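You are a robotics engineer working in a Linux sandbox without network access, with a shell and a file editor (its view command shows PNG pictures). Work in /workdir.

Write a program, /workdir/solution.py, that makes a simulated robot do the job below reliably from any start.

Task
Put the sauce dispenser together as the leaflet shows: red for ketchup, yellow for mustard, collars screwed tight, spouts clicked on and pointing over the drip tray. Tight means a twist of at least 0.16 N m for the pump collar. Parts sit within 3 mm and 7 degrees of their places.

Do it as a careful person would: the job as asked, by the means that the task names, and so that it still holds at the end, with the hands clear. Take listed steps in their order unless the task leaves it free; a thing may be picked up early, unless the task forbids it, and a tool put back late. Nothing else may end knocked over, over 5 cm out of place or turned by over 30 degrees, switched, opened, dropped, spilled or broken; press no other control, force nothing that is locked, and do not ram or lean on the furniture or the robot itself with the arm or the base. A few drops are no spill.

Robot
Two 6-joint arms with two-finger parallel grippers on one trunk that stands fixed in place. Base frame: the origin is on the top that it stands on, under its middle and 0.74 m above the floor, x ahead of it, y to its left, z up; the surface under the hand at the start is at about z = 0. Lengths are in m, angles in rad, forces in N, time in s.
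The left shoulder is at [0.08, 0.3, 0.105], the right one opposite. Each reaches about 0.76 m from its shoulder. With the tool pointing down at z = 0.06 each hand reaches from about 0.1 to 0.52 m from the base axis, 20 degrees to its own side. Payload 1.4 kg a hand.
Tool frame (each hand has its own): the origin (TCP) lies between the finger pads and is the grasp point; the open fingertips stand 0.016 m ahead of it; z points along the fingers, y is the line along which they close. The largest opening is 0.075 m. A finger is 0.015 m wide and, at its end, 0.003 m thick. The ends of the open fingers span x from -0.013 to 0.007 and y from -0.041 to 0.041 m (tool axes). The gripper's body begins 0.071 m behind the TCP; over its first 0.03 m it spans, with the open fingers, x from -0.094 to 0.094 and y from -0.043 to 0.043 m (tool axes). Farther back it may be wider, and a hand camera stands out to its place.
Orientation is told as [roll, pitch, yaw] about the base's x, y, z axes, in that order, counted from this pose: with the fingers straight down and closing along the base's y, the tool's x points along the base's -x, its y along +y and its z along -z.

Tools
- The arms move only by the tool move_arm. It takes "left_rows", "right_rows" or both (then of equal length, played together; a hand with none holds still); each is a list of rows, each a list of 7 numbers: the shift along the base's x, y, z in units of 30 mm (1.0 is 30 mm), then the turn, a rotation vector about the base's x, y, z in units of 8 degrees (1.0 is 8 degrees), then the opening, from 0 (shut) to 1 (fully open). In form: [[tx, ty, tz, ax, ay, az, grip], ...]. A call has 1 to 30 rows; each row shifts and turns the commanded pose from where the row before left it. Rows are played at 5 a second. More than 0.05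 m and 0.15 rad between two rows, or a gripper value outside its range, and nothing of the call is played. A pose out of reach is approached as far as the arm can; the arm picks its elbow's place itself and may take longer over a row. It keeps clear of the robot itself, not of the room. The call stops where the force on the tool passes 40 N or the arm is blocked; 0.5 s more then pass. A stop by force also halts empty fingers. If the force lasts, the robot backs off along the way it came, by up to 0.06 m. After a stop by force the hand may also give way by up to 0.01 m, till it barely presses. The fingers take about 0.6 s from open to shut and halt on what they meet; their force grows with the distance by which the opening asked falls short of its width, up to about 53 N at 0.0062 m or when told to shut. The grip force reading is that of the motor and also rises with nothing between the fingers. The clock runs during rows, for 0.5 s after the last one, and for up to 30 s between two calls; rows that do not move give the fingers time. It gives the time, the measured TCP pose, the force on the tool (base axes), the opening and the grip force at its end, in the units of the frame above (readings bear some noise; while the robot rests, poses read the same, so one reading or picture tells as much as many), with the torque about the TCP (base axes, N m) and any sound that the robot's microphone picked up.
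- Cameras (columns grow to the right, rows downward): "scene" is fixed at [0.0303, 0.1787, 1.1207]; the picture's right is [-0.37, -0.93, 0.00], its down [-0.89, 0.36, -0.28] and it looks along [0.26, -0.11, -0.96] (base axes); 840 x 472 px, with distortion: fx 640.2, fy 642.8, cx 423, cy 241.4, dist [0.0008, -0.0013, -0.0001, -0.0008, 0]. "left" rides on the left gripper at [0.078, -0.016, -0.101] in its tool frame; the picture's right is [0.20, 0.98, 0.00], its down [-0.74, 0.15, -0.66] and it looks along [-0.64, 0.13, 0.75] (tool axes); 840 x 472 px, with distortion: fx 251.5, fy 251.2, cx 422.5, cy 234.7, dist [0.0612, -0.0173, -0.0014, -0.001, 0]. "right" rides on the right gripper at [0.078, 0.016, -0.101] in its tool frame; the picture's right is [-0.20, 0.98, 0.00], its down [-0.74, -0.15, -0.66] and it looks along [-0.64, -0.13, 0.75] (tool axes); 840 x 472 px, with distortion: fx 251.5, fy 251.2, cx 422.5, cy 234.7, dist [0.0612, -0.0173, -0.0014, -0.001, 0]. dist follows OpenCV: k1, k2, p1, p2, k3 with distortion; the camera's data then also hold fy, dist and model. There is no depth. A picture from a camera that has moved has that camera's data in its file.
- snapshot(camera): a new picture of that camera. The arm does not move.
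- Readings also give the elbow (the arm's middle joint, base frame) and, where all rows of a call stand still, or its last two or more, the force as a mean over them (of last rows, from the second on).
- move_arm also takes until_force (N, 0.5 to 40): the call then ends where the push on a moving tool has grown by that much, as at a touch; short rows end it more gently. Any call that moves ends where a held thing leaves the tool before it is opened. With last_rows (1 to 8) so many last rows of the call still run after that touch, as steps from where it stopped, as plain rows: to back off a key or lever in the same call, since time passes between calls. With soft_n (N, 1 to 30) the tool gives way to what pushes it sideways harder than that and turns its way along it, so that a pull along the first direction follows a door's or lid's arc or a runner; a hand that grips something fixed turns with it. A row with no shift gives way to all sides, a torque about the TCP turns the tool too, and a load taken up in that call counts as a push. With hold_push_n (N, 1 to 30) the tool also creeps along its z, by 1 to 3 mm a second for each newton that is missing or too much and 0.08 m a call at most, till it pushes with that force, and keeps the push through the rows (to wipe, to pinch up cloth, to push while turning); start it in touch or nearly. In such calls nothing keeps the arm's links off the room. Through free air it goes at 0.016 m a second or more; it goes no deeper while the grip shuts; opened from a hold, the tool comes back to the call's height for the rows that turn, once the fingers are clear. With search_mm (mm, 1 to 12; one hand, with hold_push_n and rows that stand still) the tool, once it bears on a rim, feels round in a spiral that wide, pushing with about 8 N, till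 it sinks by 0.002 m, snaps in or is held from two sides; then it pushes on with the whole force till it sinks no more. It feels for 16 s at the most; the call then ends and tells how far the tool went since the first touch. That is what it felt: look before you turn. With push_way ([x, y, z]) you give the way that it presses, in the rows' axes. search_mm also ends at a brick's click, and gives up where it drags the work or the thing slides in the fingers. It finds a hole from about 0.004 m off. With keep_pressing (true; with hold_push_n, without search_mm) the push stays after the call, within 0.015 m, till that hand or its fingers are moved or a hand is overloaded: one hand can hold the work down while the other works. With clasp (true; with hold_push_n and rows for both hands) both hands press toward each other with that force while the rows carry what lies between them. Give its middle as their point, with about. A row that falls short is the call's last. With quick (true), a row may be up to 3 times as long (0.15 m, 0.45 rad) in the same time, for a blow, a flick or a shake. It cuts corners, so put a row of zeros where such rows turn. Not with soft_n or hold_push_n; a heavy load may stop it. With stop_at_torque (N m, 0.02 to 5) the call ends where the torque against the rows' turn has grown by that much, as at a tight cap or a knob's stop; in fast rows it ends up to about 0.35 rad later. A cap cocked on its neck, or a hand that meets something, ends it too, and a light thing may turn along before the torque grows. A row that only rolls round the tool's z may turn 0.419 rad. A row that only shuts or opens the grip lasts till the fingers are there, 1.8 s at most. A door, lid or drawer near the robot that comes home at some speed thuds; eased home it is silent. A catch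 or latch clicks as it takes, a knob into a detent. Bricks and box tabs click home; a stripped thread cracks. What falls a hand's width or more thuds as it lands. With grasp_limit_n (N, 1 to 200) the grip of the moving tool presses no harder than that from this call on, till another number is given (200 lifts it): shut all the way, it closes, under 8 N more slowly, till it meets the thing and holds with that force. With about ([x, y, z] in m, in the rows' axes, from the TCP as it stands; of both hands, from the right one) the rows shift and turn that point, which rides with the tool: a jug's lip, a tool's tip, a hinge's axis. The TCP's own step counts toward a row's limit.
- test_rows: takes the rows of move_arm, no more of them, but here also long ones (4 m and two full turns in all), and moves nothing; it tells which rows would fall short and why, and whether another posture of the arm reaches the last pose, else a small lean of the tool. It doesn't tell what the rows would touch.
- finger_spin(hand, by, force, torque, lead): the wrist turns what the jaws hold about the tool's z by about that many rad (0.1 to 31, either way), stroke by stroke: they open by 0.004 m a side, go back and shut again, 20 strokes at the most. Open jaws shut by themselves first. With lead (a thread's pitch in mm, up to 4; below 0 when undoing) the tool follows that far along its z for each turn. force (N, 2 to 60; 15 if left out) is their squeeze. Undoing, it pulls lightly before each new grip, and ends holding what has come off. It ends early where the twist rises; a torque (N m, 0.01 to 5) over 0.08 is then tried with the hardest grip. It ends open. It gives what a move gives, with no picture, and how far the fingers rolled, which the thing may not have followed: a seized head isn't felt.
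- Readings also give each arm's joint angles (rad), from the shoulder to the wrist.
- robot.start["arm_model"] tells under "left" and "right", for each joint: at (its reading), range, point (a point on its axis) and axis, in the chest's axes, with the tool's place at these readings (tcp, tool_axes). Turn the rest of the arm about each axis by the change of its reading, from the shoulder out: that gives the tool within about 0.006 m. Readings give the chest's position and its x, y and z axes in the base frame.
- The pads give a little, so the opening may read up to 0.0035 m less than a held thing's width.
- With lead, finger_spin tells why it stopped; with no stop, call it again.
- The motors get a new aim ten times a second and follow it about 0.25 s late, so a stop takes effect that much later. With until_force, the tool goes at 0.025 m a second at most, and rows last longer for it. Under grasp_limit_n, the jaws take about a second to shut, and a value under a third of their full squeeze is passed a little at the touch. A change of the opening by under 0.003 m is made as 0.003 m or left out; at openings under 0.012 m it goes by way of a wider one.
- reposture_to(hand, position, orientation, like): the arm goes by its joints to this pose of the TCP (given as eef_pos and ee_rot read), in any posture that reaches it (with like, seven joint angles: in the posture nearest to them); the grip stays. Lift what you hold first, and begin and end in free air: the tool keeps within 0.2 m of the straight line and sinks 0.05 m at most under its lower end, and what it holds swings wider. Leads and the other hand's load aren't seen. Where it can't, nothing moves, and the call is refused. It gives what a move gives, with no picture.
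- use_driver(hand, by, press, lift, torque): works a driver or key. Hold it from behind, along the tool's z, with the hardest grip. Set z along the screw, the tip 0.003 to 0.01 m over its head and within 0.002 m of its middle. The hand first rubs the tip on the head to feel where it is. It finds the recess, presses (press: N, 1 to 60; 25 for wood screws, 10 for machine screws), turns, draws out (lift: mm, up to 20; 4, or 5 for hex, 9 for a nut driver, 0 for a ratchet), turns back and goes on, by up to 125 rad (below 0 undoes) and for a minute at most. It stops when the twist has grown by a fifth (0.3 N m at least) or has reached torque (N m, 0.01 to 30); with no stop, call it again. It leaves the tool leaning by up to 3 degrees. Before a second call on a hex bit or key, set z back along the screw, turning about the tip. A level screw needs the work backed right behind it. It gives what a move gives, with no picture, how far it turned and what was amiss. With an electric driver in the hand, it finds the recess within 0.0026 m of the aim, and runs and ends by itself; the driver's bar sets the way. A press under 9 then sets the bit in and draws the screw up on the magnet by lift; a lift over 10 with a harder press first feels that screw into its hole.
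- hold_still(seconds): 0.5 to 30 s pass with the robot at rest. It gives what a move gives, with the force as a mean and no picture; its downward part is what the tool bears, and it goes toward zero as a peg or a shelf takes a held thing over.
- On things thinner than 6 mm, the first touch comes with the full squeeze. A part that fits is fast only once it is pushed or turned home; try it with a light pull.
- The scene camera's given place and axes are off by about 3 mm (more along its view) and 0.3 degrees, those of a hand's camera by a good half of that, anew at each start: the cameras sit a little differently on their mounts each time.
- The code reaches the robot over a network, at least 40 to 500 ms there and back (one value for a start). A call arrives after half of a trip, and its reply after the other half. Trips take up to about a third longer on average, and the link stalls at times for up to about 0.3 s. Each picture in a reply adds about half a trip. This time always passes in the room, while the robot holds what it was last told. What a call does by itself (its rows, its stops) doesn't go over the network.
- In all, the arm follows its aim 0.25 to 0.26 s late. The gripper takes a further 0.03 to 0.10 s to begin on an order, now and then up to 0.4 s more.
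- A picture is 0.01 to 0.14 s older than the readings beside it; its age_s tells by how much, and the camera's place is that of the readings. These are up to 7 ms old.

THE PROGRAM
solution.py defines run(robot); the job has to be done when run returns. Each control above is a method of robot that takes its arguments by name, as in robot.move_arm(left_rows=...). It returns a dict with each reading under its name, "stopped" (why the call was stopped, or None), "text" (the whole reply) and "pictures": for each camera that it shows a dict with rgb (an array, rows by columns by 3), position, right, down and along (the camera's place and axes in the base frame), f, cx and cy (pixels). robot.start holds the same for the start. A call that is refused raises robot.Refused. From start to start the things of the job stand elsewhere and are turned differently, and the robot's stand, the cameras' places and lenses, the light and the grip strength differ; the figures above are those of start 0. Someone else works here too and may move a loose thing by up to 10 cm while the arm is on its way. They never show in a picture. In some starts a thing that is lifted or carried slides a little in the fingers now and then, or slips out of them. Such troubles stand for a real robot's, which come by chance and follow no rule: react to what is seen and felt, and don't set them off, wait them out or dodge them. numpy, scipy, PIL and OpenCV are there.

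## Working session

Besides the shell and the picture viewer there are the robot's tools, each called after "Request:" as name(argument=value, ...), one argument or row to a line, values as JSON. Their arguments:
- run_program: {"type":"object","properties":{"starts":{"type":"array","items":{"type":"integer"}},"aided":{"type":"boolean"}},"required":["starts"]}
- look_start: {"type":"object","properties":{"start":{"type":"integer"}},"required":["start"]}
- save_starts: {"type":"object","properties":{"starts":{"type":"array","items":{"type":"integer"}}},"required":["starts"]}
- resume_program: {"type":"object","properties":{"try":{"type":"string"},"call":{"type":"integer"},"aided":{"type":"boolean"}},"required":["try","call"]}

Start 0 reads:
time: 0.0
left_eef_pos: [0.3969, 0.2914, 0.1191]
left_ee_rot: [-0.021, 0.005, 0.008]
left_force: [-0.1, -0.1, -0.3]
left_torque: [0.0, 0.02, -0.01]
left_opening: 0.0749
left_grasp_force: 0.1
left_joint angles: [0.012, 0.431, 0.0, 1.323, 1.393, 1.55, 0.021]
left_elbow: [0.19, 0.298, 0.345]
right_eef_pos: [0.4007, -0.2931, 0.1229]
right_ee_rot: [0.019, 0.0, -0.005]
right_force: [0.1, 0.5, -1.2]
right_torque: [0.02, -0.02, -0.01]
right_opening: 0.0749
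right_grasp_force: 0.0
right_joint angles: [0.01, 0.443, 0.0, 1.292, 1.408, 1.552, 0.016]
right_elbow: [0.1932, -0.299, 0.3439]
chest position: [-0.0, 0.0002, 0.1053]
chest axes: [[1.0, 0.0, 0.0], [0.0, 1.0, 0.0], [0.0, 0.0, 1.0]]
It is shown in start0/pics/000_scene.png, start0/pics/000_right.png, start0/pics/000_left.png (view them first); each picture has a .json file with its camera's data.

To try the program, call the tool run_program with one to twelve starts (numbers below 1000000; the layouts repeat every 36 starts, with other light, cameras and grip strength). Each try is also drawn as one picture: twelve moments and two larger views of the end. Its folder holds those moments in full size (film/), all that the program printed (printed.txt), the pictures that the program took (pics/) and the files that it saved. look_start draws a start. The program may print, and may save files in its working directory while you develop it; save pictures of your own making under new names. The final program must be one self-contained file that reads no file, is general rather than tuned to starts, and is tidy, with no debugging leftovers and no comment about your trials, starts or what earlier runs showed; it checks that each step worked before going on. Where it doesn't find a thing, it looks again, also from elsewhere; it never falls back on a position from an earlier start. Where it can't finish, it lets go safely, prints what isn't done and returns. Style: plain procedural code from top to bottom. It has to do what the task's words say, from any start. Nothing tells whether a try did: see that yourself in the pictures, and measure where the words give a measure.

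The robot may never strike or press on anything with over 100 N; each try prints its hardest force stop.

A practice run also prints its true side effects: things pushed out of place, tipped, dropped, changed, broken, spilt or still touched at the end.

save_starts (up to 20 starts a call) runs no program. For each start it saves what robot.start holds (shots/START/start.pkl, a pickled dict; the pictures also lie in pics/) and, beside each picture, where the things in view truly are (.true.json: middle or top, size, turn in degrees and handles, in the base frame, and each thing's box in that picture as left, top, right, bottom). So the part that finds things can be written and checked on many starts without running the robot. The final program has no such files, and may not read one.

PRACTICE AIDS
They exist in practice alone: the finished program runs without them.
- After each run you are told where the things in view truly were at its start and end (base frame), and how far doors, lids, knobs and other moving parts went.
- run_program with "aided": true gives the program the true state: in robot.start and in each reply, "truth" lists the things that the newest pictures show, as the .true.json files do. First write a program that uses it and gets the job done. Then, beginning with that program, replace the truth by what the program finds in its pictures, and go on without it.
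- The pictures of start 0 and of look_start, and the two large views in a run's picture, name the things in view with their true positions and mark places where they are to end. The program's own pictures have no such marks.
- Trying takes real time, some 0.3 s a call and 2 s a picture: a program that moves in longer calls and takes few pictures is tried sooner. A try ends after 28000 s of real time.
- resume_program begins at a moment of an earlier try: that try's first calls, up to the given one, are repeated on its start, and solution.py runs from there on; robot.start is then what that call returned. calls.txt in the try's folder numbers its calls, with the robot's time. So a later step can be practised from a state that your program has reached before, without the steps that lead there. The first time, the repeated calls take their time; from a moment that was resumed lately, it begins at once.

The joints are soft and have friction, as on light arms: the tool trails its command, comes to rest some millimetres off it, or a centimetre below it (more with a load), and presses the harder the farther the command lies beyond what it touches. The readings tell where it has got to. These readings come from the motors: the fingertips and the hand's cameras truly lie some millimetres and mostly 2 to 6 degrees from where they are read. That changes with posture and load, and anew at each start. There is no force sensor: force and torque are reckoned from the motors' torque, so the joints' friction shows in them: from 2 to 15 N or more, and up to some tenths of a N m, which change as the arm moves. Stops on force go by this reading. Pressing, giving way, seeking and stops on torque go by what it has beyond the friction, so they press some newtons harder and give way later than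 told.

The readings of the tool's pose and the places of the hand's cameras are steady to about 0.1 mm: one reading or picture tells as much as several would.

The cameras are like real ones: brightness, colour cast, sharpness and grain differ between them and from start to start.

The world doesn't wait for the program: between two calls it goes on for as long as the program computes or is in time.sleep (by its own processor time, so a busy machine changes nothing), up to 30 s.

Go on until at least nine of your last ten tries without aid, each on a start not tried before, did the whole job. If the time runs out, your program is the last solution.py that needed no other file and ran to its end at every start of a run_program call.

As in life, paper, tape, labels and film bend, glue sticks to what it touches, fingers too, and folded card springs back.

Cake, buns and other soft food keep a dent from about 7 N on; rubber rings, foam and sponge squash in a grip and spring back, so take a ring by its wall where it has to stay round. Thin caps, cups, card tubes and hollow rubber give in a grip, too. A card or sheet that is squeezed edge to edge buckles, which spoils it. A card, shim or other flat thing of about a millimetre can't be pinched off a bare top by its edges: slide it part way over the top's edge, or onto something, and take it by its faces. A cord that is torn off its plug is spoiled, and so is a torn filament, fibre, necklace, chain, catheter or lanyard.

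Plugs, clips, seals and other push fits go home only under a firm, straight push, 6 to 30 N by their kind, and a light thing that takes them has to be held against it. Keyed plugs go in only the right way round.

```bash
cd /workdir; ls -laR . | head -50; cat start0/pics/*.json; nproc; free -g; python3 -V
```

```text
.:
total 16
drwxr-xr-x  4 agent agent 4096 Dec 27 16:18 .
drwxr-xr-x 22 root  root  4096 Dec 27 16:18 ..
drwxr-xr-x  2 agent agent 4096 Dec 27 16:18 pics
drwxr-xr-x  3 agent agent 4096 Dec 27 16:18 start0

./pics:
total 8
drwxr-xr-x 2 agent agent 4096 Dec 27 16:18 .
drwxr-xr-x 4 agent agent 4096 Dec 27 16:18 ..

./start0:
total 12
drwxr-xr-x 3 agent agent 4096 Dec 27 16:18 .
drwxr-xr-x 4 agent agent 4096 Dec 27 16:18 ..
drwxr-xr-x 2 agent agent 4096 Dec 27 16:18 pics

./start0/pics:
total 1372
drwxr-xr-x 2 agent agent   4096 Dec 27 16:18 .
drwxr-xr-x 3 agent agent   4096 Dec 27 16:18 ..
-rw-r--r-- 1 agent agent    278 Jan  1  1970 000_left.json
-rw-r--r-- 1 agent agent 457081 Jan  1  1970 000_left.png
-rw-r--r-- 1 agent agent    278 Jan  1  1970 000_right.json
-rw-r--r-- 1 agent agent 452960 Jan  1  1970 000_right.png
-rw-r--r-- 1 agent agent    279 Jan  1  1970 000_scene.json
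-rw-r--r-- 1 agent agent 467260 Jan  1  1970 000_scene.png
{"position": [0.3195, 0.2772, 0.2209], "right": [-0.2114, 0.9772, -0.0199], "down": [0.7406, 0.1734, 0.6492], "along": [0.6378, 0.1225, -0.7604], "f": 251.5, "cx": 422.5, "cy": 234.7, "fy": 251.2, "dist": [0.0612, -0.0173, -0.0014, -0.001, 0], "model": "radial", "age_s": 0.036}{"position": [0.3228, -0.2784, 0.2242], "right": [0.2076, 0.978, 0.0187], "down": [0.7382, -0.1691, 0.6529], "along": [0.6417, -0.1218, -0.7571], "f": 251.5, "cx": 422.5, "cy": 234.7, "fy": 251.2, "dist": [0.0612, -0.0173, -0.0014, -0.001, 0], "model": "radial", "age_s": 0.046}{"position": [0.0303, 0.1787, 1.1207], "right": [-0.3749, -0.9271, 0.0], "down": [-0.8893, 0.3596, -0.2826], "along": [0.2619, -0.1059, -0.9593], "f": 640.2, "cx": 423.0, "cy": 241.4, "fy": 642.8, "dist": [0.0008, -0.0013, -0.0001, -0.0008, 0], "model": "radial", "age_s": 0.027}2
               total        used        free      shared  buff/cache   available
Mem:               3           0           3           0           0           3
Swap:              0           0           0
Python 3.13.15
```

View /workdir/start0/pics/000_scene.png

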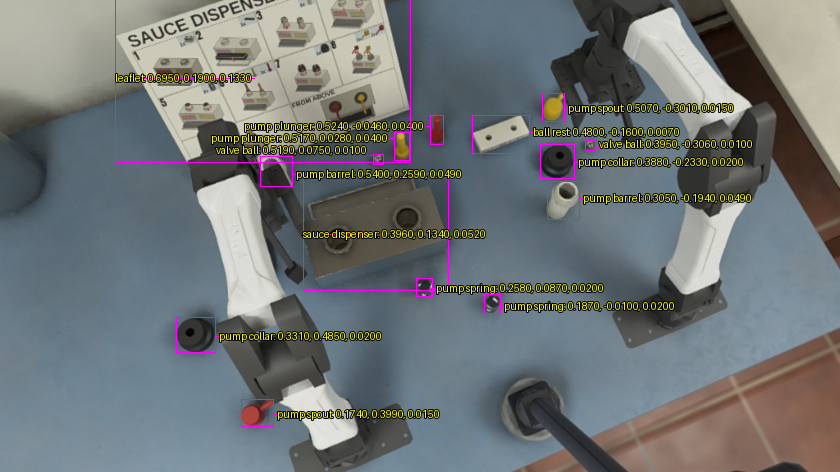

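View /workdir/start0/pics/000_right.png

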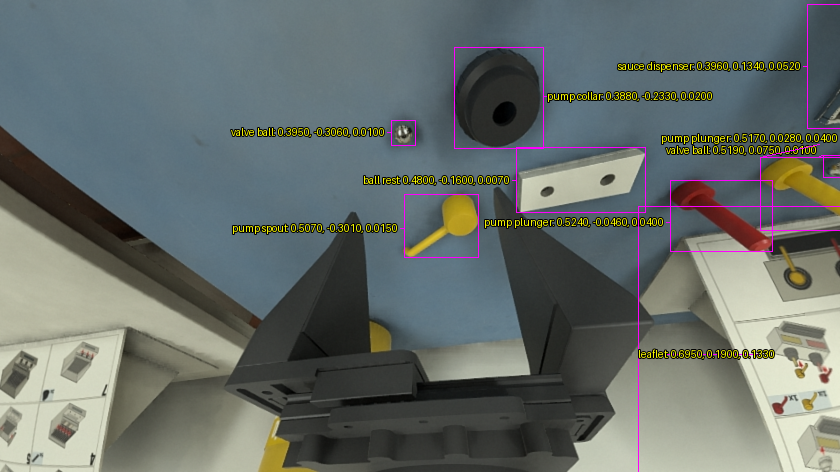

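View /workdir/start0/pics/000_left.png

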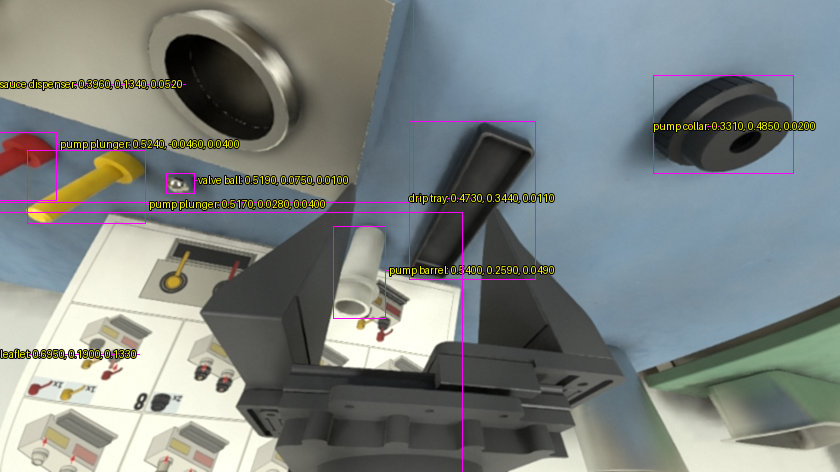

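Request:
save_starts(
  starts=[0,1,2,3,4,5,6,7,8,9,10,11,12,13,14,15,16,17,18,19],
)

```text
shots/0: start.pkl, pics/000_scene.true.json, pics/000_right.true.json, pics/000_left.true.json
shots/1: start.pkl, pics/000_scene.true.json, pics/000_right.true.json, pics/000_left.true.json
shots/2: start.pkl, pics/000_scene.true.json, pics/000_right.true.json, pics/000_left.true.json
shots/3: start.pkl, pics/000_scene.true.json, pics/000_right.true.json, pics/000_left.true.json
shots/4: start.pkl, pics/000_scene.true.json, pics/000_right.true.json, pics/000_left.true.json
shots/5: start.pkl, pics/000_scene.true.json, pics/000_right.true.json, pics/000_left.true.json
shots/6: start.pkl, pics/000_scene.true.json, pics/000_right.true.json, pics/000_left.true.json
shots/7: start.pkl, pics/000_scene.true.json, pics/000_right.true.json, pics/000_left.true.json
shots/8: start.pkl, pics/000_scene.true.json, pics/000_right.true.json, pics/000_left.true.json
shots/9: start.pkl, pics/000_scene.true.json, pics/000_right.true.json, pics/000_left.true.json
shots/10: start.pkl, pics/000_scene.true.json, pics/000_right.true.json, pics/000_left.true.json
shots/11: start.pkl, pics/000_scene.true.json, pics/000_right.true.json, pics/000_left.true.json
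shots/12: start.pkl, pics/000_scene.true.json, pics/000_right.true.json, pics/000_left.true.json
shots/13: start.pkl, pics/000_scene.true.json, pics/000_right.true.json, pics/000_left.true.json
shots/14: start.pkl, pics/000_scene.true.json, pics/000_right.true.json, pics/000_left.true.json
shots/15: start.pkl, pics/000_scene.true.json, pics/000_right.true.json, pics/000_left.true.json
shots/16: start.pkl, pics/000_scene.true.json, pics/000_right.true.json, pics/000_left.true.json
shots/17: start.pkl, pics/000_scene.true.json, pics/000_right.true.json, pics/000_left.true.json
shots/18: start.pkl, pics/000_scene.true.json, pics/000_right.true.json, pics/000_left.true.json
shots/19: start.pkl, pics/000_scene.true.json, pics/000_right.true.json, pics/000_left.true.json
```

```bash
cd /workdir; ls -R shots/0; cat shots/0/pics/000_scene.true.json; echo; cat shots/0/pics/000_left.true.json; python3 -c "
import pickle
d=pickle.load(open('shots/0/start.pkl','rb'))
for k,v in d.items():
    if k=='pictures':
        for c,p in v.items(): print(c,{a:(b.shape if a=='rgb' else b) for a,b in p.items()})
    else: print(k,v)
"; pip list 2>/dev/null
```

```text
shots/0:
pics
start.pkl

shots/0/pics:
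000_left.json
000_left.png
000_left.true.json
000_right.json
000_right.png
000_right.true.json
000_scene.json
000_scene.png
000_scene.true.json
{"time_s": 0.0, "things": [{"name": "sauce dispenser", "centre": [0.396, 0.134, 0.052], "size": [0.23, 0.163, 0.104], "yaw": 85.0, "tilt": 0, "foot_top_z": [0.0, 0.104], "box": [303, 173, 448, 290]}, {"name": "drip tray", "centre": [0.473, 0.344, 0.011], "size": [0.188, 0.048, 0.022], "yaw": -3.0, "tilt": 0, "foot_top_z": [0.0, 0.022]}, {"name": "pump barrel", "centre": [0.54, 0.259, 0.049], "size": [0.046, 0.046, 0.097], "yaw": -147.0, "tilt": 0, "foot_top_z": [0.0, 0.097], "box": [260, 156, 292, 186]}, {"name": "valve ball", "centre": [0.519, 0.075, 0.01], "size": [0.019, 0.019, 0.019], "yaw": -111.0, "tilt": 0, "foot_top_z": [0.0, 0.019], "box": [373, 154, 383, 164]}, {"name": "pump spring", "centre": [0.258, 0.087, 0.02], "size": [0.026, 0.026, 0.04], "yaw": -92.0, "tilt": 0, "foot_top_z": [0.0, 0.04], "box": [416, 278, 432, 296]}, {"name": "pump plunger", "centre": [0.524, -0.046, 0.04], "size": [0.026, 0.026, 0.08], "yaw": 95.0, "tilt": 0, "foot_top_z": [0.0, 0.08], "box": [430, 115, 443, 144]}, {"name": "pump barrel", "centre": [0.305, -0.194, 0.049], "size": [0.046, 0.046, 0.097], "yaw": 51.0, "tilt": 0, "foot_top_z": [0.0, 0.097], "box": [547, 181, 579, 219]}, {"name": "valve ball", "centre": [0.395, -0.306, 0.01], "size": [0.019, 0.019, 0.019], "yaw": -9.0, "tilt": 0, "foot_top_z": [0.0, 0.019], "box": [585, 140, 595, 150]}, {"name": "pump spring", "centre": [0.187, -0.01, 0.02], "size": [0.026, 0.026, 0.04], "yaw": 145.0, "tilt": 0, "foot_top_z": [0.0, 0.04], "box": [484, 294, 500, 313]}, {"name": "pump plunger", "centre": [0.517, 0.028, 0.04], "size": [0.026, 0.026, 0.08], "yaw": 177.0, "tilt": 0, "foot_top_z": [0.0,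 0.08], "box": [394, 132, 409, 160]}, {"name": "pump collar", "centre": [0.331, 0.485, 0.02], "size": [0.058, 0.058, 0.04], "yaw": -11.0, "tilt": 0, "foot_top_z": [0.0, 0.04], "box": [176, 317, 215, 352]}, {"name": "pump spout", "centre": [0.174, 0.399, 0.015], "size": [0.034, 0.104, 0.03], "yaw": 13.0, "tilt": 0, "foot_top_z": [0.0, 0.03], "box": [241, 399, 273, 426]}, {"name": "pump collar", "centre": [0.388, -0.233, 0.02], "size": [0.058, 0.058, 0.04], "yaw": -86.0, "tilt": 0, "foot_top_z": [0.0, 0.04], "box": [540, 144, 574, 178]}, {"name": "pump spout", "centre": [0.507, -0.301, 0.015], "size": [0.034, 0.104, 0.03], "yaw": 32.0, "tilt": 0, "foot_top_z": [0.0, 0.03], "box": [542, 93, 564, 121]}, {"name": "ball rest", "centre": [0.48, -0.16, 0.007], "size": [0.1, 0.04, 0.014], "yaw": -90.0, "tilt": 0, "foot_top_z": [0.0, 0.014], "box": [472, 115, 529, 153]}, {"name": "leaflet", "centre": [0.695, 0.19, 0.133], "size": [0.42, 0.193, 0.265], "yaw": -91.0, "tilt": 0, "foot_top_z": [0.0, 0.265], "box": [115, -2, 410, 162]}]}
{"time_s": 0.0, "things": [{"name": "sauce dispenser", "centre": [0.396, 0.134, 0.052], "size": [0.23, 0.163, 0.104], "yaw": 85.0, "tilt": 0, "foot_top_z": [0.0, 0.104], "box": [-39, -32, 413, 202]}, {"name": "drip tray", "centre": [0.473, 0.344, 0.011], "size": [0.188, 0.048, 0.022], "yaw": -3.0, "tilt": 0, "foot_top_z": [0.0, 0.022], "box": [409, 121, 535, 279]}, {"name": "pump barrel", "centre": [0.54, 0.259, 0.049], "size": [0.046, 0.046, 0.097], "yaw": -147.0, "tilt": 0, "foot_top_z": [0.0, 0.097], "box": [333, 226, 385, 318]}, {"name": "valve ball", "centre": [0.519, 0.075, 0.01], "size": [0.019, 0.019, 0.019], "yaw": -111.0, "tilt": 0, "foot_top_z": [0.0, 0.019], "box": [166, 173, 194, 193]}, {"name": "pump spring", "centre": [0.258, 0.087, 0.02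], "size": [0.026, 0.026, 0.04], "yaw": -92.0, "tilt": 0, "foot_top_z": [0.0, 0.04]}, {"name": "pump plunger", "centre": [0.524, -0.046, 0.04], "size": [0.026, 0.026, 0.08], "yaw": 95.0, "tilt": 0, "foot_top_z": [0.0, 0.08], "box": [-39, 132, 56, 200]}, {"name": "pump barrel", "centre": [0.305, -0.194, 0.049], "size": [0.046, 0.046, 0.097], "yaw": 51.0, "tilt": 0, "foot_top_z": [0.0, 0.097]}, {"name": "valve ball", "centre": [0.395, -0.306, 0.01], "size": [0.019, 0.019, 0.019], "yaw": -9.0, "tilt": 0, "foot_top_z": [0.0, 0.019]}, {"name": "pump spring", "centre": [0.187, -0.01, 0.02], "size": [0.026, 0.026, 0.04], "yaw": 145.0, "tilt": 0, "foot_top_z": [0.0, 0.04]}, {"name": "pump plunger", "centre": [0.517, 0.028, 0.04], "size": [0.026, 0.026, 0.08], "yaw": 177.0, "tilt": 0, "foot_top_z": [0.0, 0.08], "box": [27, 150, 145, 223]}, {"name": "pump collar", "centre": [0.331, 0.485, 0.02], "size": [0.058, 0.058, 0.04], "yaw": -11.0, "tilt": 0, "foot_top_z": [0.0, 0.04], "box": [653, 75, 793, 173]}, {"name": "pump spout", "centre": [0.174, 0.399, 0.015], "size": [0.034, 0.104, 0.03], "yaw": 13.0, "tilt": 0, "foot_top_z": [0.0, 0.03]}, {"name": "pump collar", "centre": [0.388, -0.233, 0.02], "size": [0.058, 0.058, 0.04], "yaw": -86.0, "tilt": 0, "foot_top_z": [0.0, 0.04]}, {"name": "pump spout", "centre": [0.507, -0.301, 0.015], "size": [0.034, 0.104, 0.03], "yaw": 32.0, "tilt": 0, "foot_top_z": [0.0, 0.03]}, {"name": "ball rest", "centre": [0.48, -0.16, 0.007], "size": [0.1, 0.04, 0.014], "yaw": -90.0, "tilt": 0, "foot_top_z": [0.0, 0.014]}, {"name": "leaflet", "centre": [0.695, 0.19, 0.133], "size": [0.42, 0.193, 0.265], "yaw": -91.0, "tilt": 0, "foot_top_z": [0.0, 0.265], "box": [-38, 212, 462, 499]}]}stopped None
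text time: 0.0
left_eef_pos: [0.3969, 0.2914, 0.1191]
left_ee_rot: [-0.021, 0.005, 0.008]
left_force: [-0.1, -0.1, -0.3]
left_torque: [0.0, 0.02, -0.01]
left_opening: 0.0749
left_grasp_force: 0.1
left_joint angles: [0.012, 0.431, 0.0, 1.323, 1.393, 1.55, 0.021]
left_elbow: [0.19, 0.298, 0.345]
right_eef_pos: [0.4007, -0.2931, 0.1229]
right_ee_rot: [0.019, 0.0, -0.005]
right_force: [0.1, 0.5, -1.2]
right_torque: [0.02, -0.02, -0.01]
right_opening: 0.0749
right_grasp_force: 0.0
right_joint angles: [0.01, 0.443, 0.0, 1.292, 1.408, 1.552, 0.016]
right_elbow: [0.1932, -0.299, 0.3439]
chest position: [-0.0, 0.0002, 0.1053]
chest axes: [[1.0, 0.0, 0.0], [0.0, 1.0, 0.0], [0.0, 0.0, 1.0]]
time 0.0
left_eef_pos [0.3969, 0.2914, 0.1191]
left_ee_rot [-0.021, 0.005, 0.008]
left_force [-0.1, -0.1, -0.3]
left_torque [0.0, 0.02, -0.01]
left_opening 0.0749
left_grasp_force 0.1
left_joint angles [0.012, 0.431, 0.0, 1.323, 1.393, 1.55, 0.021]
left_elbow [0.19, 0.298, 0.345]
right_eef_pos [0.4007, -0.2931, 0.1229]
right_ee_rot [0.019, 0.0, -0.005]
right_force [0.1, 0.5, -1.2]
right_torque [0.02, -0.02, -0.01]
right_opening 0.0749
right_grasp_force 0.0
right_joint angles [0.01, 0.443, 0.0, 1.292, 1.408, 1.552, 0.016]
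right_elbow [0.1932, -0.299, 0.3439]
chest position [-0.0, 0.0002, 0.1053]
chest axes [[1.0, 0.0, 0.0], [0.0, 1.0, 0.0], [0.0, 0.0, 1.0]]
scene {'position': array([0.0303, 0.1787, 1.1207]), 'right': array([-0.3749, -0.9271,  0.    ]), 'down': array([-0.8893,  0.3596, -0.2826]), 'along': array([ 0.2619, -0.1059, -0.9593]), 'f': 640.2, 'cx': 423.0, 'cy': 241.4, 'fy': 642.8, 'dist': array([ 0.0008, -0.0013, -0.0001, -0.0008,  0.    ]), 'model': 'radial', 'age_s': 0.027, 'rgb': (472, 840, 3)}
right {'position': array([ 0.3228, -0.2784,  0.2242]), 'right': array([0.2076, 0.978 , 0.0187]), 'down': array([ 0.7382, -0.1691,  0.6529]), 'along': array([ 0.6417, -0.1218, -0.7571]), 'f': 251.5, 'cx': 422.5, 'cy': 234.7, 'fy': 251.2, 'dist': array([ 0.0612, -0.0173, -0.0014, -0.001 ,  0.    ]), 'model': 'radial', 'age_s': 0.046, 'rgb': (472, 840, 3)}
left {'position': array([0.3195, 0.2772, 0.2209]), 'right': array([-0.2114,  0.9772, -0.0199]), 'down': array([0.7406, 0.1734, 0.6492]), 'along': array([ 0.6378,  0.1225, -0.7604]), 'f': 251.5, 'cx': 422.5, 'cy': 234.7, 'fy': 251.2, 'dist': array([ 0.0612, -0.0173, -0.0014, -0.001 ,  0.    ]), 'model': 'radial', 'age_s': 0.036, 'rgb': (472, 840, 3)}
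arm_model {'left': {'at': [0.01187, 0.43075, 0.0, 1.32383, 1.39207, 1.54898, 0.02025], 'range': [[-2.58309, 3.01942], [-1.53589, 2.05949], [0.0, 0.0], [0.03491, 3.05433], [-1.53589, 1.53589], [0.03491, 3.10669], [-2.05949, 2.05949]], 'point': [[0.06, 0.3, -0.0409], [0.08, 0.2997, 0.0], [0.08, 0.2997, 0.0], [0.1902, 0.2984, 0.2399], [0.442, 0.2954, 0.2542], [0.4812, 0.295, 0.18], [0.4415, 0.2947, 0.1449]], 'axis': [[0.0, 0.0, -1.0], [0.0119, 0.9999, 0.0], [0.0, 0.0, 0.0], [0.0119, 0.9999, 0.0], [0.0119, 0.9999, 0.0], [0.9999, -0.0119, -0.005], [0.0053, 0.0217, 0.9998]], 'slides': [False, False, False, False, False, False, False], 'tcp': [0.3968, 0.2915, 0.0141], 'tool_axes': [[-1.0, -0.0083, 0.0055], [-0.0084, 0.9997, -0.0216], [-0.0053, -0.0217, -0.9998]]}, 'right': {'at': [0.01012, 0.44296, 0.0, 1.29067, 1.40831, 1.55195, 0.01501], 'range': [[-2.58309, 3.01942], [-1.53589, 2.05949], [0.0, 0.0], [0.03491, 3.05433], [-1.53589, 1.53589], [0.03491, 3.10669], [-2.05949, 2.05949]], 'point': [[0.06, -0.3, -0.0409], [0.08, -0.2998, 0.0], [0.08, -0.2998, 0.0], [0.1932, -0.2986, 0.2386], [0.4446, -0.2961, 0.258], [0.4841, -0.2957, 0.184], [0.4446, -0.2955, 0.1487]], 'axis': [[0.0, 0.0, 1.0], [-0.0101, 1.0, 0.0], [0.0, 0.0, 0.0], [-0.0101, 1.0, 0.0], [-0.0101, 1.0, 0.0], [-1.0, -0.0101, 0.0004], [-0.0006, 0.0188, -0.9998]], 'slides': [False, False, False, False, False, False, False], 'tcp': [0.4005, -0.2928, 0.0178], 'tool_axes': [[-1.0, 0.005, 0.0007], [0.005, 0.9998, 0.0188], [-0.0006, 0.0188, -0.9998]]}}
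```

Request:
save_starts(
  starts=[20,21,22,23,24,25,26,27,28,29,30,31,32,33,34,35],
)

```text
shots/20: start.pkl, pics/000_scene.true.json, pics/000_right.true.json, pics/000_left.true.json
shots/21: start.pkl, pics/000_scene.true.json, pics/000_right.true.json, pics/000_left.true.json
shots/22: start.pkl, pics/000_scene.true.json, pics/000_right.true.json, pics/000_left.true.json
shots/23: start.pkl, pics/000_scene.true.json, pics/000_right.true.json, pics/000_left.true.json
shots/24: start.pkl, pics/000_scene.true.json, pics/000_right.true.json, pics/000_left.true.json
shots/25: start.pkl, pics/000_scene.true.json, pics/000_right.true.json, pics/000_left.true.json
shots/26: start.pkl, pics/000_scene.true.json, pics/000_right.true.json, pics/000_left.true.json
shots/27: start.pkl, pics/000_scene.true.json, pics/000_right.true.json, pics/000_left.true.json
shots/28: start.pkl, pics/000_scene.true.json, pics/000_right.true.json, pics/000_left.true.json
shots/29: start.pkl, pics/000_scene.true.json, pics/000_right.true.json, pics/000_left.true.json
shots/30: start.pkl, pics/000_scene.true.json, pics/000_right.true.json, pics/000_left.true.json
shots/31: start.pkl, pics/000_scene.true.json, pics/000_right.true.json, pics/000_left.true.json
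shots/32: start.pkl, pics/000_scene.true.json, pics/000_right.true.json, pics/000_left.true.json
shots/33: start.pkl, pics/000_scene.true.json, pics/000_right.true.json, pics/000_left.true.json
shots/34: start.pkl, pics/000_scene.true.json, pics/000_right.true.json, pics/000_left.true.json
shots/35: start.pkl, pics/000_scene.true.json, pics/000_right.true.json, pics/000_left.true.json
```

```bash
cd /workdir; python3 -c "import cv2,scipy,numpy,PIL;print(cv2.__version__,scipy.__version__,numpy.__version__,PIL.__version__)"; python3 -m pip list 2>/dev/null; which gcc g++ cc clang; mkdir -p v; cat > mont.py <<'E'
import pickle,sys,cv2,numpy as np
def load(s): return pickle.load(open(f'/workdir/shots/{s}/start.pkl','rb'))
if __name__=='__main__':
    cam=sys.argv[1]; ss=[int(x) for x in sys.argv[3:]]
    ims=[]
    for s in ss:
        im=load(s)['pictures'][cam]['rgb'][:,:,::-1].copy()
        cv2.putText(im,str(s),(5,25),0,0.9,(0,0,255),2); ims.append(im)
    while len(ims)%2: ims.append(ims[0]*0)
    cv2.imwrite(sys.argv[2],np.vstack([np.hstack(ims[i:i+2]) for i in range(0,len(ims),2)]))
E
python3 mont.py scene v/a.png 0 1 2 3 4 5; python3 mont.py scene v/b.png 6 7 8 9 10 11
```

```text
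4.12.0 1.16.1 2.3.5 12.3.0which: no gcc in (/usr/local/sbin:/usr/local/bin:/usr/sbin:/usr/bin:/sbin:/bin)
which: no g++ in (/usr/local/sbin:/usr/local/bin:/usr/sbin:/usr/bin:/sbin:/bin)
which: no cc in (/usr/local/sbin:/usr/local/bin:/usr/sbin:/usr/bin:/sbin:/bin)
which: no clang in (/usr/local/sbin:/usr/local/bin:/usr/sbin:/usr/bin:/sbin:/bin)
```

View /workdir/v/a.png

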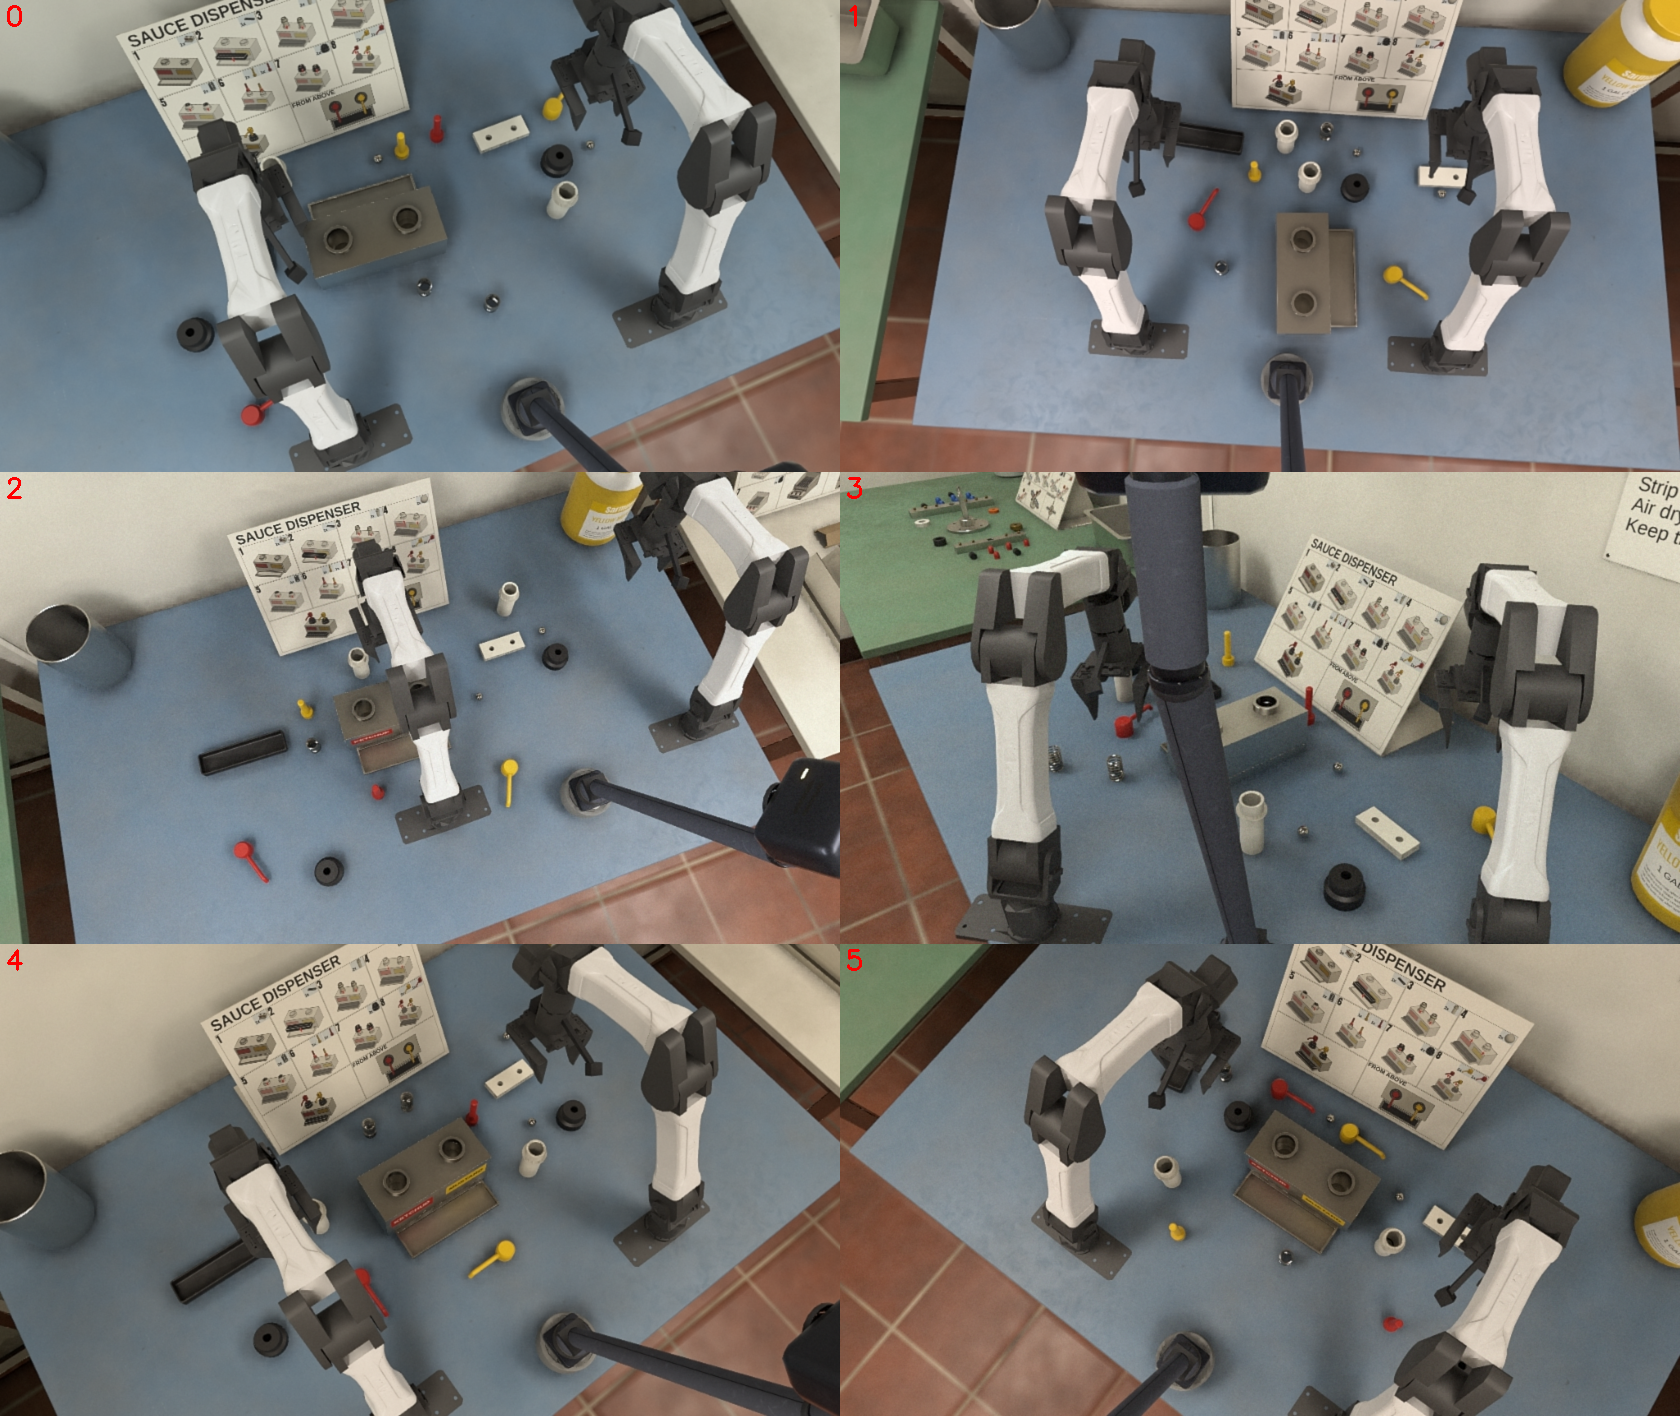

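View /workdir/v/b.png

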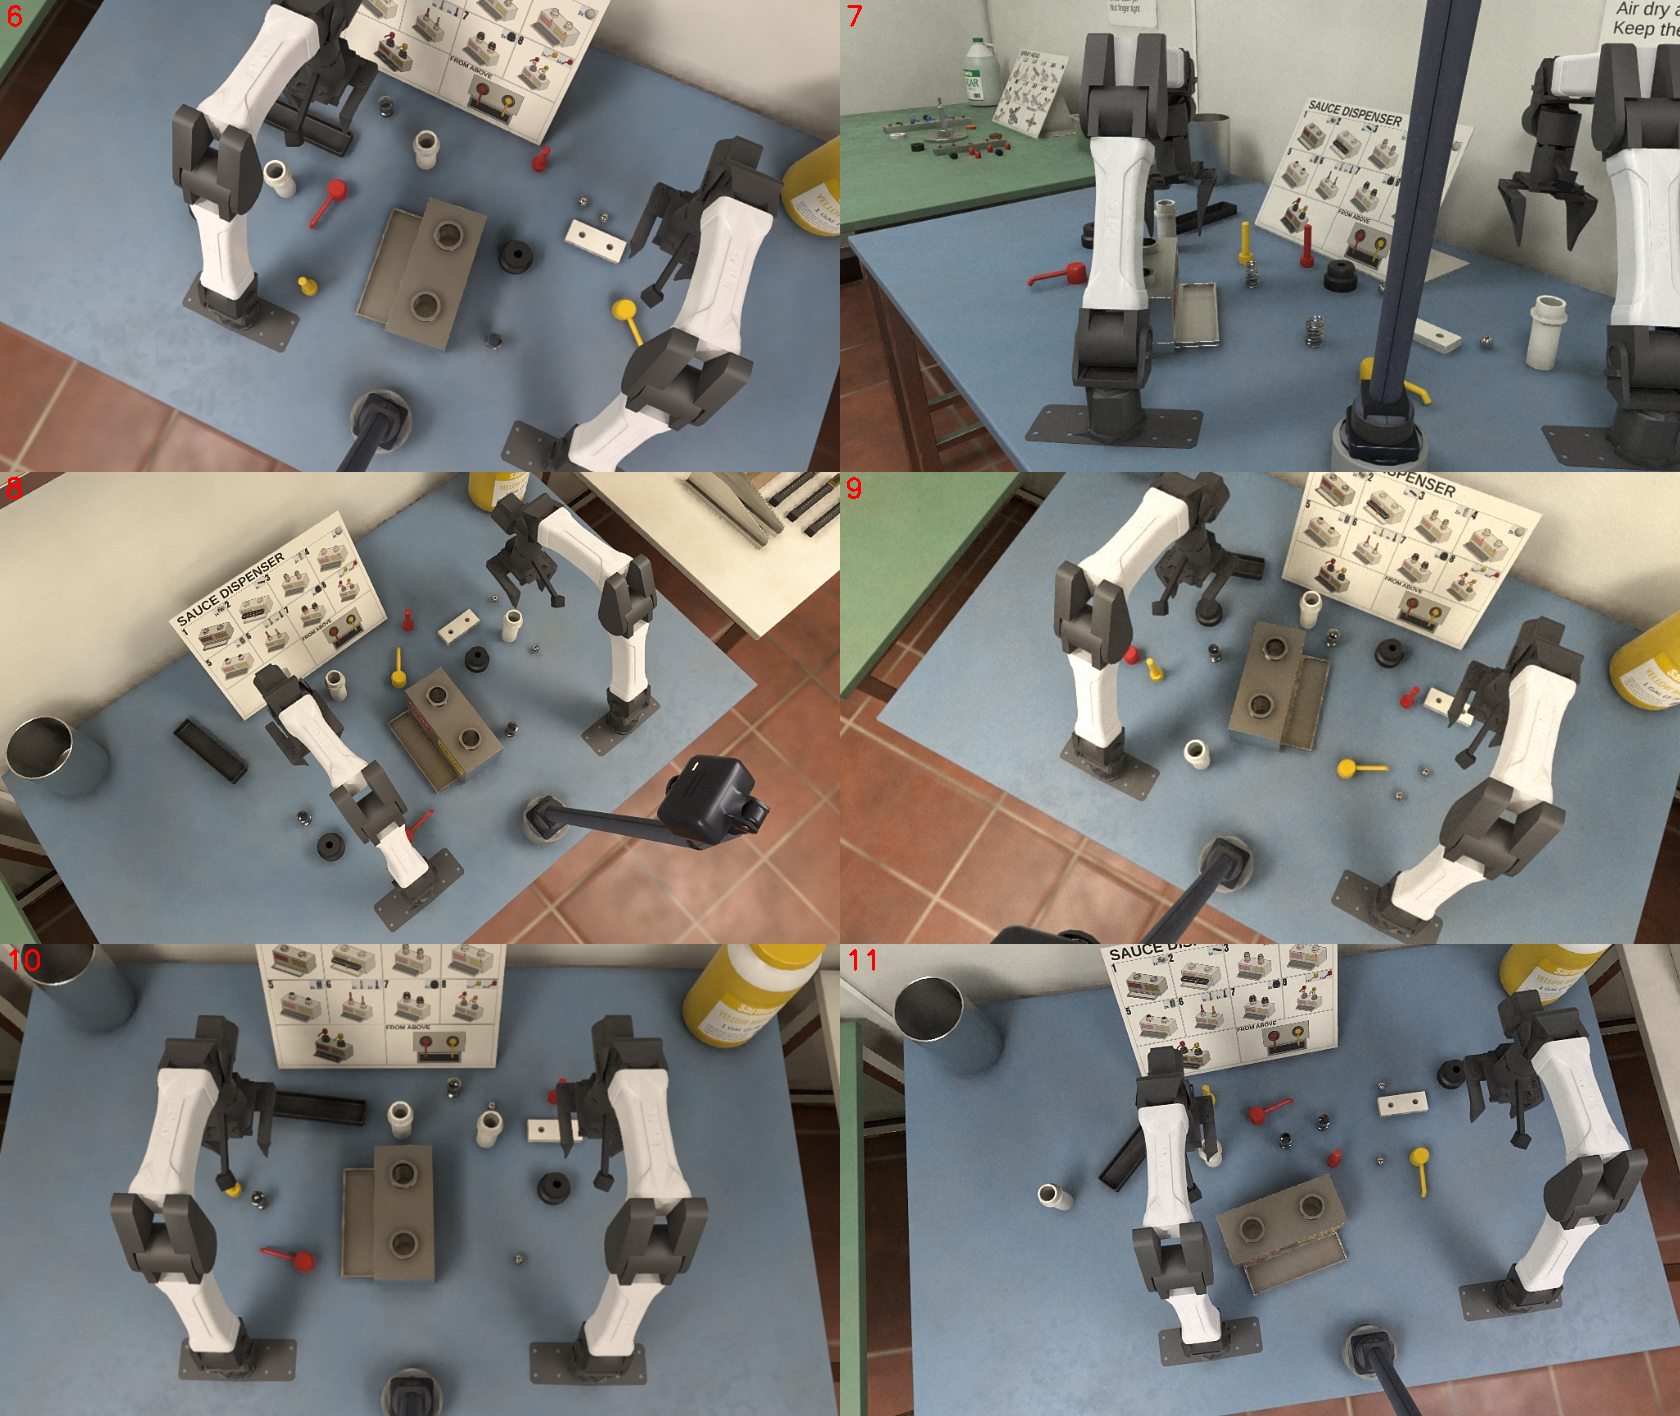

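```bash
cd /workdir; python3 mont.py scene v/a.png 12 13 14 15 16 17; python3 mont.py scene v/b.png 18 19 20 21 22 23; cat > tr.py <<'E'
import json,pickle,numpy as np
for s in range(36):
    t=json.load(open(f'shots/{s}/pics/000_scene.true.json'))['things']
    d=pickle.load(open(f'shots/{s}/start.pkl','rb'))
    p=d['pictures']['scene']
    ab={'sauce dispenser':'D','drip tray':'T','pump barrel':'B','valve ball':'o','pump spring':'s','pump plunger':'p','pump collar':'C','pump spout':'S','ball rest':'R','leaflet':'L'}
    print(s,np.round(p['position'],2),int(p['f']),' '.join(f"{ab.get(x['name'],x['name'])}({x['centre'][0]:.2f},{x['centre'][1]:.2f}"+(f",{x['yaw']:.0f}" if ab.get(x['name']) in 'DTL' else '')+(f",TILT{x['tilt']}" if x['tilt'] else '')+')' for x in t if x['name'] in('sauce dispenser','drip tray','leaflet')), len(t), d['left_eef_pos'],d['right_eef_pos'])
import collections
sz=collections.defaultdict(set); P=collections.defaultdict(list)
for s in range(36):
    for x in json.load(open(f'shots/{s}/pics/000_scene.true.json'))['things']:
        sz[x['name']].add((tuple(x['size']),x['tilt'],x['centre'][2])); P[x['name']].append(x['centre'])
for k in sz: print(k,sz[k],np.min(P[k],0),np.max(P[k],0))
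E
python3 tr.py
```

```text
0 [0.03 0.18 1.12] 640 D(0.40,0.13,85) T(0.47,0.34,-3) L(0.69,0.19,-91) 16 [0.3969, 0.2914, 0.1191] [0.4007, -0.2931, 0.1229]
1 [0.06 0.05 1.11] 542 D(0.20,-0.05,3) T(0.49,0.21,-96) L(0.66,-0.07,-91) 16 [0.3983, 0.2925, 0.1117] [0.4005, -0.2929, 0.1218]
2 [-0.06  0.39  1.16] 536 D(0.27,0.33,-92) T(0.33,0.67,89) L(0.62,0.33,-90) 16 [0.4003, 0.292, 0.1194] [0.3994, -0.293, 0.1254]
3 [-0.44 -0.09  0.72] 638 D(0.47,0.11,135) T(0.70,0.24,-137) 16 [0.3988, 0.2922, 0.1153] [0.3996, -0.2923, 0.1221]
4 [0.03 0.29 1.1 ] 606 D(0.36,0.03,-93) T(0.47,0.42,-91) L(0.70,0.01,-90) 16 [0.3994, 0.2927, 0.118] [0.3999, -0.2933, 0.1221]
5 [ 0.11 -0.09  1.13] 605 D(0.38,0.01,-89) T(0.48,0.36,-168) L(0.69,0.05,-86) 16 [0.3993, 0.2933, 0.1155] [0.3993, -0.2924, 0.1222]
6 [ 0.07 -0.04  1.11] 640 D(0.25,0.05,-173) T(0.41,0.36,-90) L(0.66,0.15,-92) 16 [0.3985, 0.2925, 0.1158] [0.3986, -0.2925, 0.1226]
7 [-0.55  0.09  0.47] 640 D(0.33,0.30,9) T(0.78,0.31,-37) 16 [0.3999, 0.2916, 0.1261] [0.4006, -0.2929, 0.1224]
8 [-0.04  0.37  1.4 ] 640 D(0.29,0.06,176) T(0.59,0.48,-167) L(0.70,0.17,-90) 16 [0.3988, 0.2923, 0.1157] [0.3995, -0.2932, 0.1226]
9 [ 0.01 -0.08  1.02] 516 D(0.34,0.06,14) T(0.57,0.32,-75) L(0.70,-0.02,-88) 16 [0.3995, 0.292, 0.1179] [0.3984, -0.2927, 0.1241]
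10 [ 0.05 -0.02  1.14] 640 D(0.30,0.05,-178) T(0.52,0.19,-96) L(0.70,0.06,-89) 16 [0.398, 0.2924, 0.1146] [0.3998, -0.2928, 0.1221]
11 [0.13 0.18 1.17] 579 D(0.24,0.12,-77) T(0.46,0.40,-44) L(0.71,0.17,-87) 16 [0.4004, 0.2925, 0.1149] [0.4001, -0.2927, 0.1221]
12 [0.18 0.27 1.16] 640 D(0.37,0.14,-136) T(0.61,0.25,-141) 16 [0.3994, 0.2933, 0.1192] [0.3988, -0.2927, 0.1267]
13 [0.01 0.49 1.4 ] 640 D(0.37,0.16,102) T(0.56,0.44,-156) L(0.70,0.14,-90) 16 [0.3999, 0.2923, 0.1089] [0.4, -0.2931, 0.1222]
14 [0.12 0.31 1.08] 529 D(0.36,0.03,-90) T(0.54,0.18,-84) L(0.71,0.05,-91) 16 [0.4002, 0.2916, 0.114] [0.4011, -0.2938, 0.1226]
15 [ 0.13 -0.4   1.11] 531 D(0.30,-0.12,84) T(0.52,0.12,-88) L(0.71,-0.13,-94) 16 [0.3994, 0.2921, 0.1157] [0.4005, -0.2926, 0.1227]
16 [0.2  0.06 1.07] 512 D(0.38,0.04,-89) T(0.65,0.32,-165) L(0.71,-0.02,-95) 16 [0.4005, 0.2921, 0.1162] [0.399, -0.2944, 0.1228]
17 [ 0.01 -0.09  1.43] 640 D(0.36,0.03,-90) T(0.54,0.23,-76) L(0.71,0.08,-92) 16 [0.3994, 0.2927, 0.1217] [0.398, -0.2926, 0.1271]
18 [ 0.15 -0.    1.15] 640 D(0.37,0.13,-89) T(0.50,0.54,98) 16 [0.3984, 0.2918, 0.1202] [0.3983, -0.2931, 0.1254]
19 [-0.06 -0.06  1.46] 640 D(0.35,0.10,-92) T(0.48,0.34,107) L(0.70,0.12,-84) 16 [0.4001, 0.2926, 0.1169] [0.3983, -0.2931, 0.1229]
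20 [ 0.16 -0.11  1.07] 619 D(0.38,0.16,-89) T(0.21,0.33,-63) L(0.72,0.14,-89) 16 [0.3991, 0.2914, 0.119] [0.3998, -0.2923, 0.1252]
21 [ 0.11 -0.    1.11] 640 D(0.32,0.07,-91) T(0.47,0.40,102) L(0.66,0.09,-92) 16 [0.3996, 0.2927, 0.1133] [0.4001, -0.2933, 0.1229]
22 [0.02 0.18 1.43] 640 D(0.27,-0.07,159) T(0.63,0.19,5) L(0.72,-0.08,-90) 16 [0.3975, 0.2935, 0.1167] [0.3987, -0.2932, 0.123]
23 [-0.01  0.31  1.42] 640 D(0.28,-0.03,169) T(0.53,0.30,-105) L(0.70,-0.03,-91) 16 [0.3999, 0.2934, 0.1142] [0.4002, -0.2931, 0.1219]
24 [0.04 0.45 1.41] 640 D(0.29,0.11,-117) T(0.53,0.34,-102) L(0.71,0.17,-91) 16 [0.3997, 0.2924, 0.1158] [0.4006, -0.2922, 0.1223]
25 [0.17 0.18 1.16] 518 D(0.42,0.12,-135) T(0.78,0.19,162) L(0.67,-0.13,-134) 16 [0.3999, 0.2922, 0.1156] [0.4009, -0.2916, 0.1225]
26 [0.16 0.33 1.11] 514 D(0.30,0.14,18) T(0.52,0.45,103) L(0.71,0.14,-87) 16 [0.3989, 0.2917, 0.1162] [0.3996, -0.2937, 0.1225]
27 [0.12 0.01 1.14] 583 D(0.45,0.11,-9) T(0.55,0.52,55) L(0.72,0.12,-89) 16 [0.3994, 0.2929, 0.1151] [0.4002, -0.2925, 0.1224]
28 [0.04 0.08 1.1 ] 533 D(0.43,-0.00,-156) T(0.36,0.35,-7) L(0.72,0.01,-90) 16 [0.4002, 0.2917, 0.115] [0.3998, -0.2919, 0.1224]
29 [-0.01 -0.16  1.05] 560 D(0.22,0.07,10) T(0.52,0.20,71) L(0.71,-0.03,-86) 16 [0.3997, 0.2924, 0.1155] [0.3994, -0.2922, 0.1228]
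30 [ 0.13 -0.2   1.1 ] 599 D(0.19,-0.05,-84) T(0.54,0.10,89) L(0.72,0.04,-90) 16 [0.3994, 0.2919, 0.1161] [0.3994, -0.2929, 0.1226]
31 [-0.05 -0.22  1.45] 640 D(0.23,0.16,-179) T(0.44,0.28,73) L(0.71,0.05,-91) 16 [0.3997, 0.2922, 0.1165] [0.3984, -0.2924, 0.1231]
32 [0.15 0.3  1.17] 572 D(0.20,0.04,13) T(0.50,0.45,-32) L(0.70,0.09,-93) 16 [0.399, 0.2926, 0.1153] [0.4012, -0.292, 0.1226]
33 [ 0.12 -0.21  1.07] 546 D(0.23,0.06,-45) T(0.27,0.21,136) L(0.47,0.32,-44) 16 [0.3901, 0.2188, 0.1257] [0.3995, -0.2929, 0.1233]
34 [-0.18  0.18  1.53] 640 D(0.26,0.42,-91) T(0.38,0.71,29) L(0.57,0.34,-89) 16 [0.3984, 0.2921, 0.1172] [0.3992, -0.2933, 0.1238]
35 [0.14 0.23 1.08] 640 D(0.37,0.13,-50) T(0.55,0.17,-91) L(0.71,0.10,-94) 16 [0.3964, 0.2917, 0.1156] [0.3996, -0.2925, 0.1221]
sauce dispenser {((0.23, 0.163, 0.104), 0, 0.052)} [ 0.192 -0.12   0.052] [0.468 0.42  0.052]
drip tray {((0.188, 0.048, 0.022), 0, 0.011)} [0.206 0.099 0.011] [0.784 0.706 0.011]
pump barrel {((0.046, 0.046, 0.097), 0, 0.049)} [ 0.112 -0.295  0.049] [0.614 0.739 0.049]
valve ball {((0.019, 0.019, 0.019), 0, 0.01), ((0.019, 0.019, 0.019), 0, 0.024)} [ 0.135 -0.492  0.01 ] [0.595 0.165 0.024]
pump spring {((0.026, 0.026, 0.04), 0, 0.02)} [ 0.107 -0.389  0.02 ] [0.635 0.574 0.02 ]
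pump plunger {((0.026, 0.026, 0.08), 0, 0.04)} [ 0.1   -0.433  0.04 ] [0.781 0.586 0.04 ]
pump collar {((0.058, 0.058, 0.04), 0, 0.02)} [ 0.025 -0.41   0.02 ] [0.827 0.57  0.02 ]
pump spout {((0.034, 0.104, 0.03), 0, 0.015)} [-0.072 -0.459  0.015] [0.608 0.704 0.015]
ball rest {((0.1, 0.04, 0.014), 0, 0.007)} [ 0.262 -0.46   0.007] [0.523 0.09  0.007]
leaflet {((0.42, 0.193, 0.265), 0, 0.133)} [ 0.473 -0.133  0.133] [0.725 0.34  0.133]
utensil crock {((0.132, 0.126, 0.17), 0, 0.085)} [0.69  0.58  0.085] [0.69  0.58  0.085]
yellow mustard refill {((0.15, 0.146, 0.26), 0, 0.13)} [ 0.198 -0.587  0.13 ] [ 0.73 -0.3   0.13]
```

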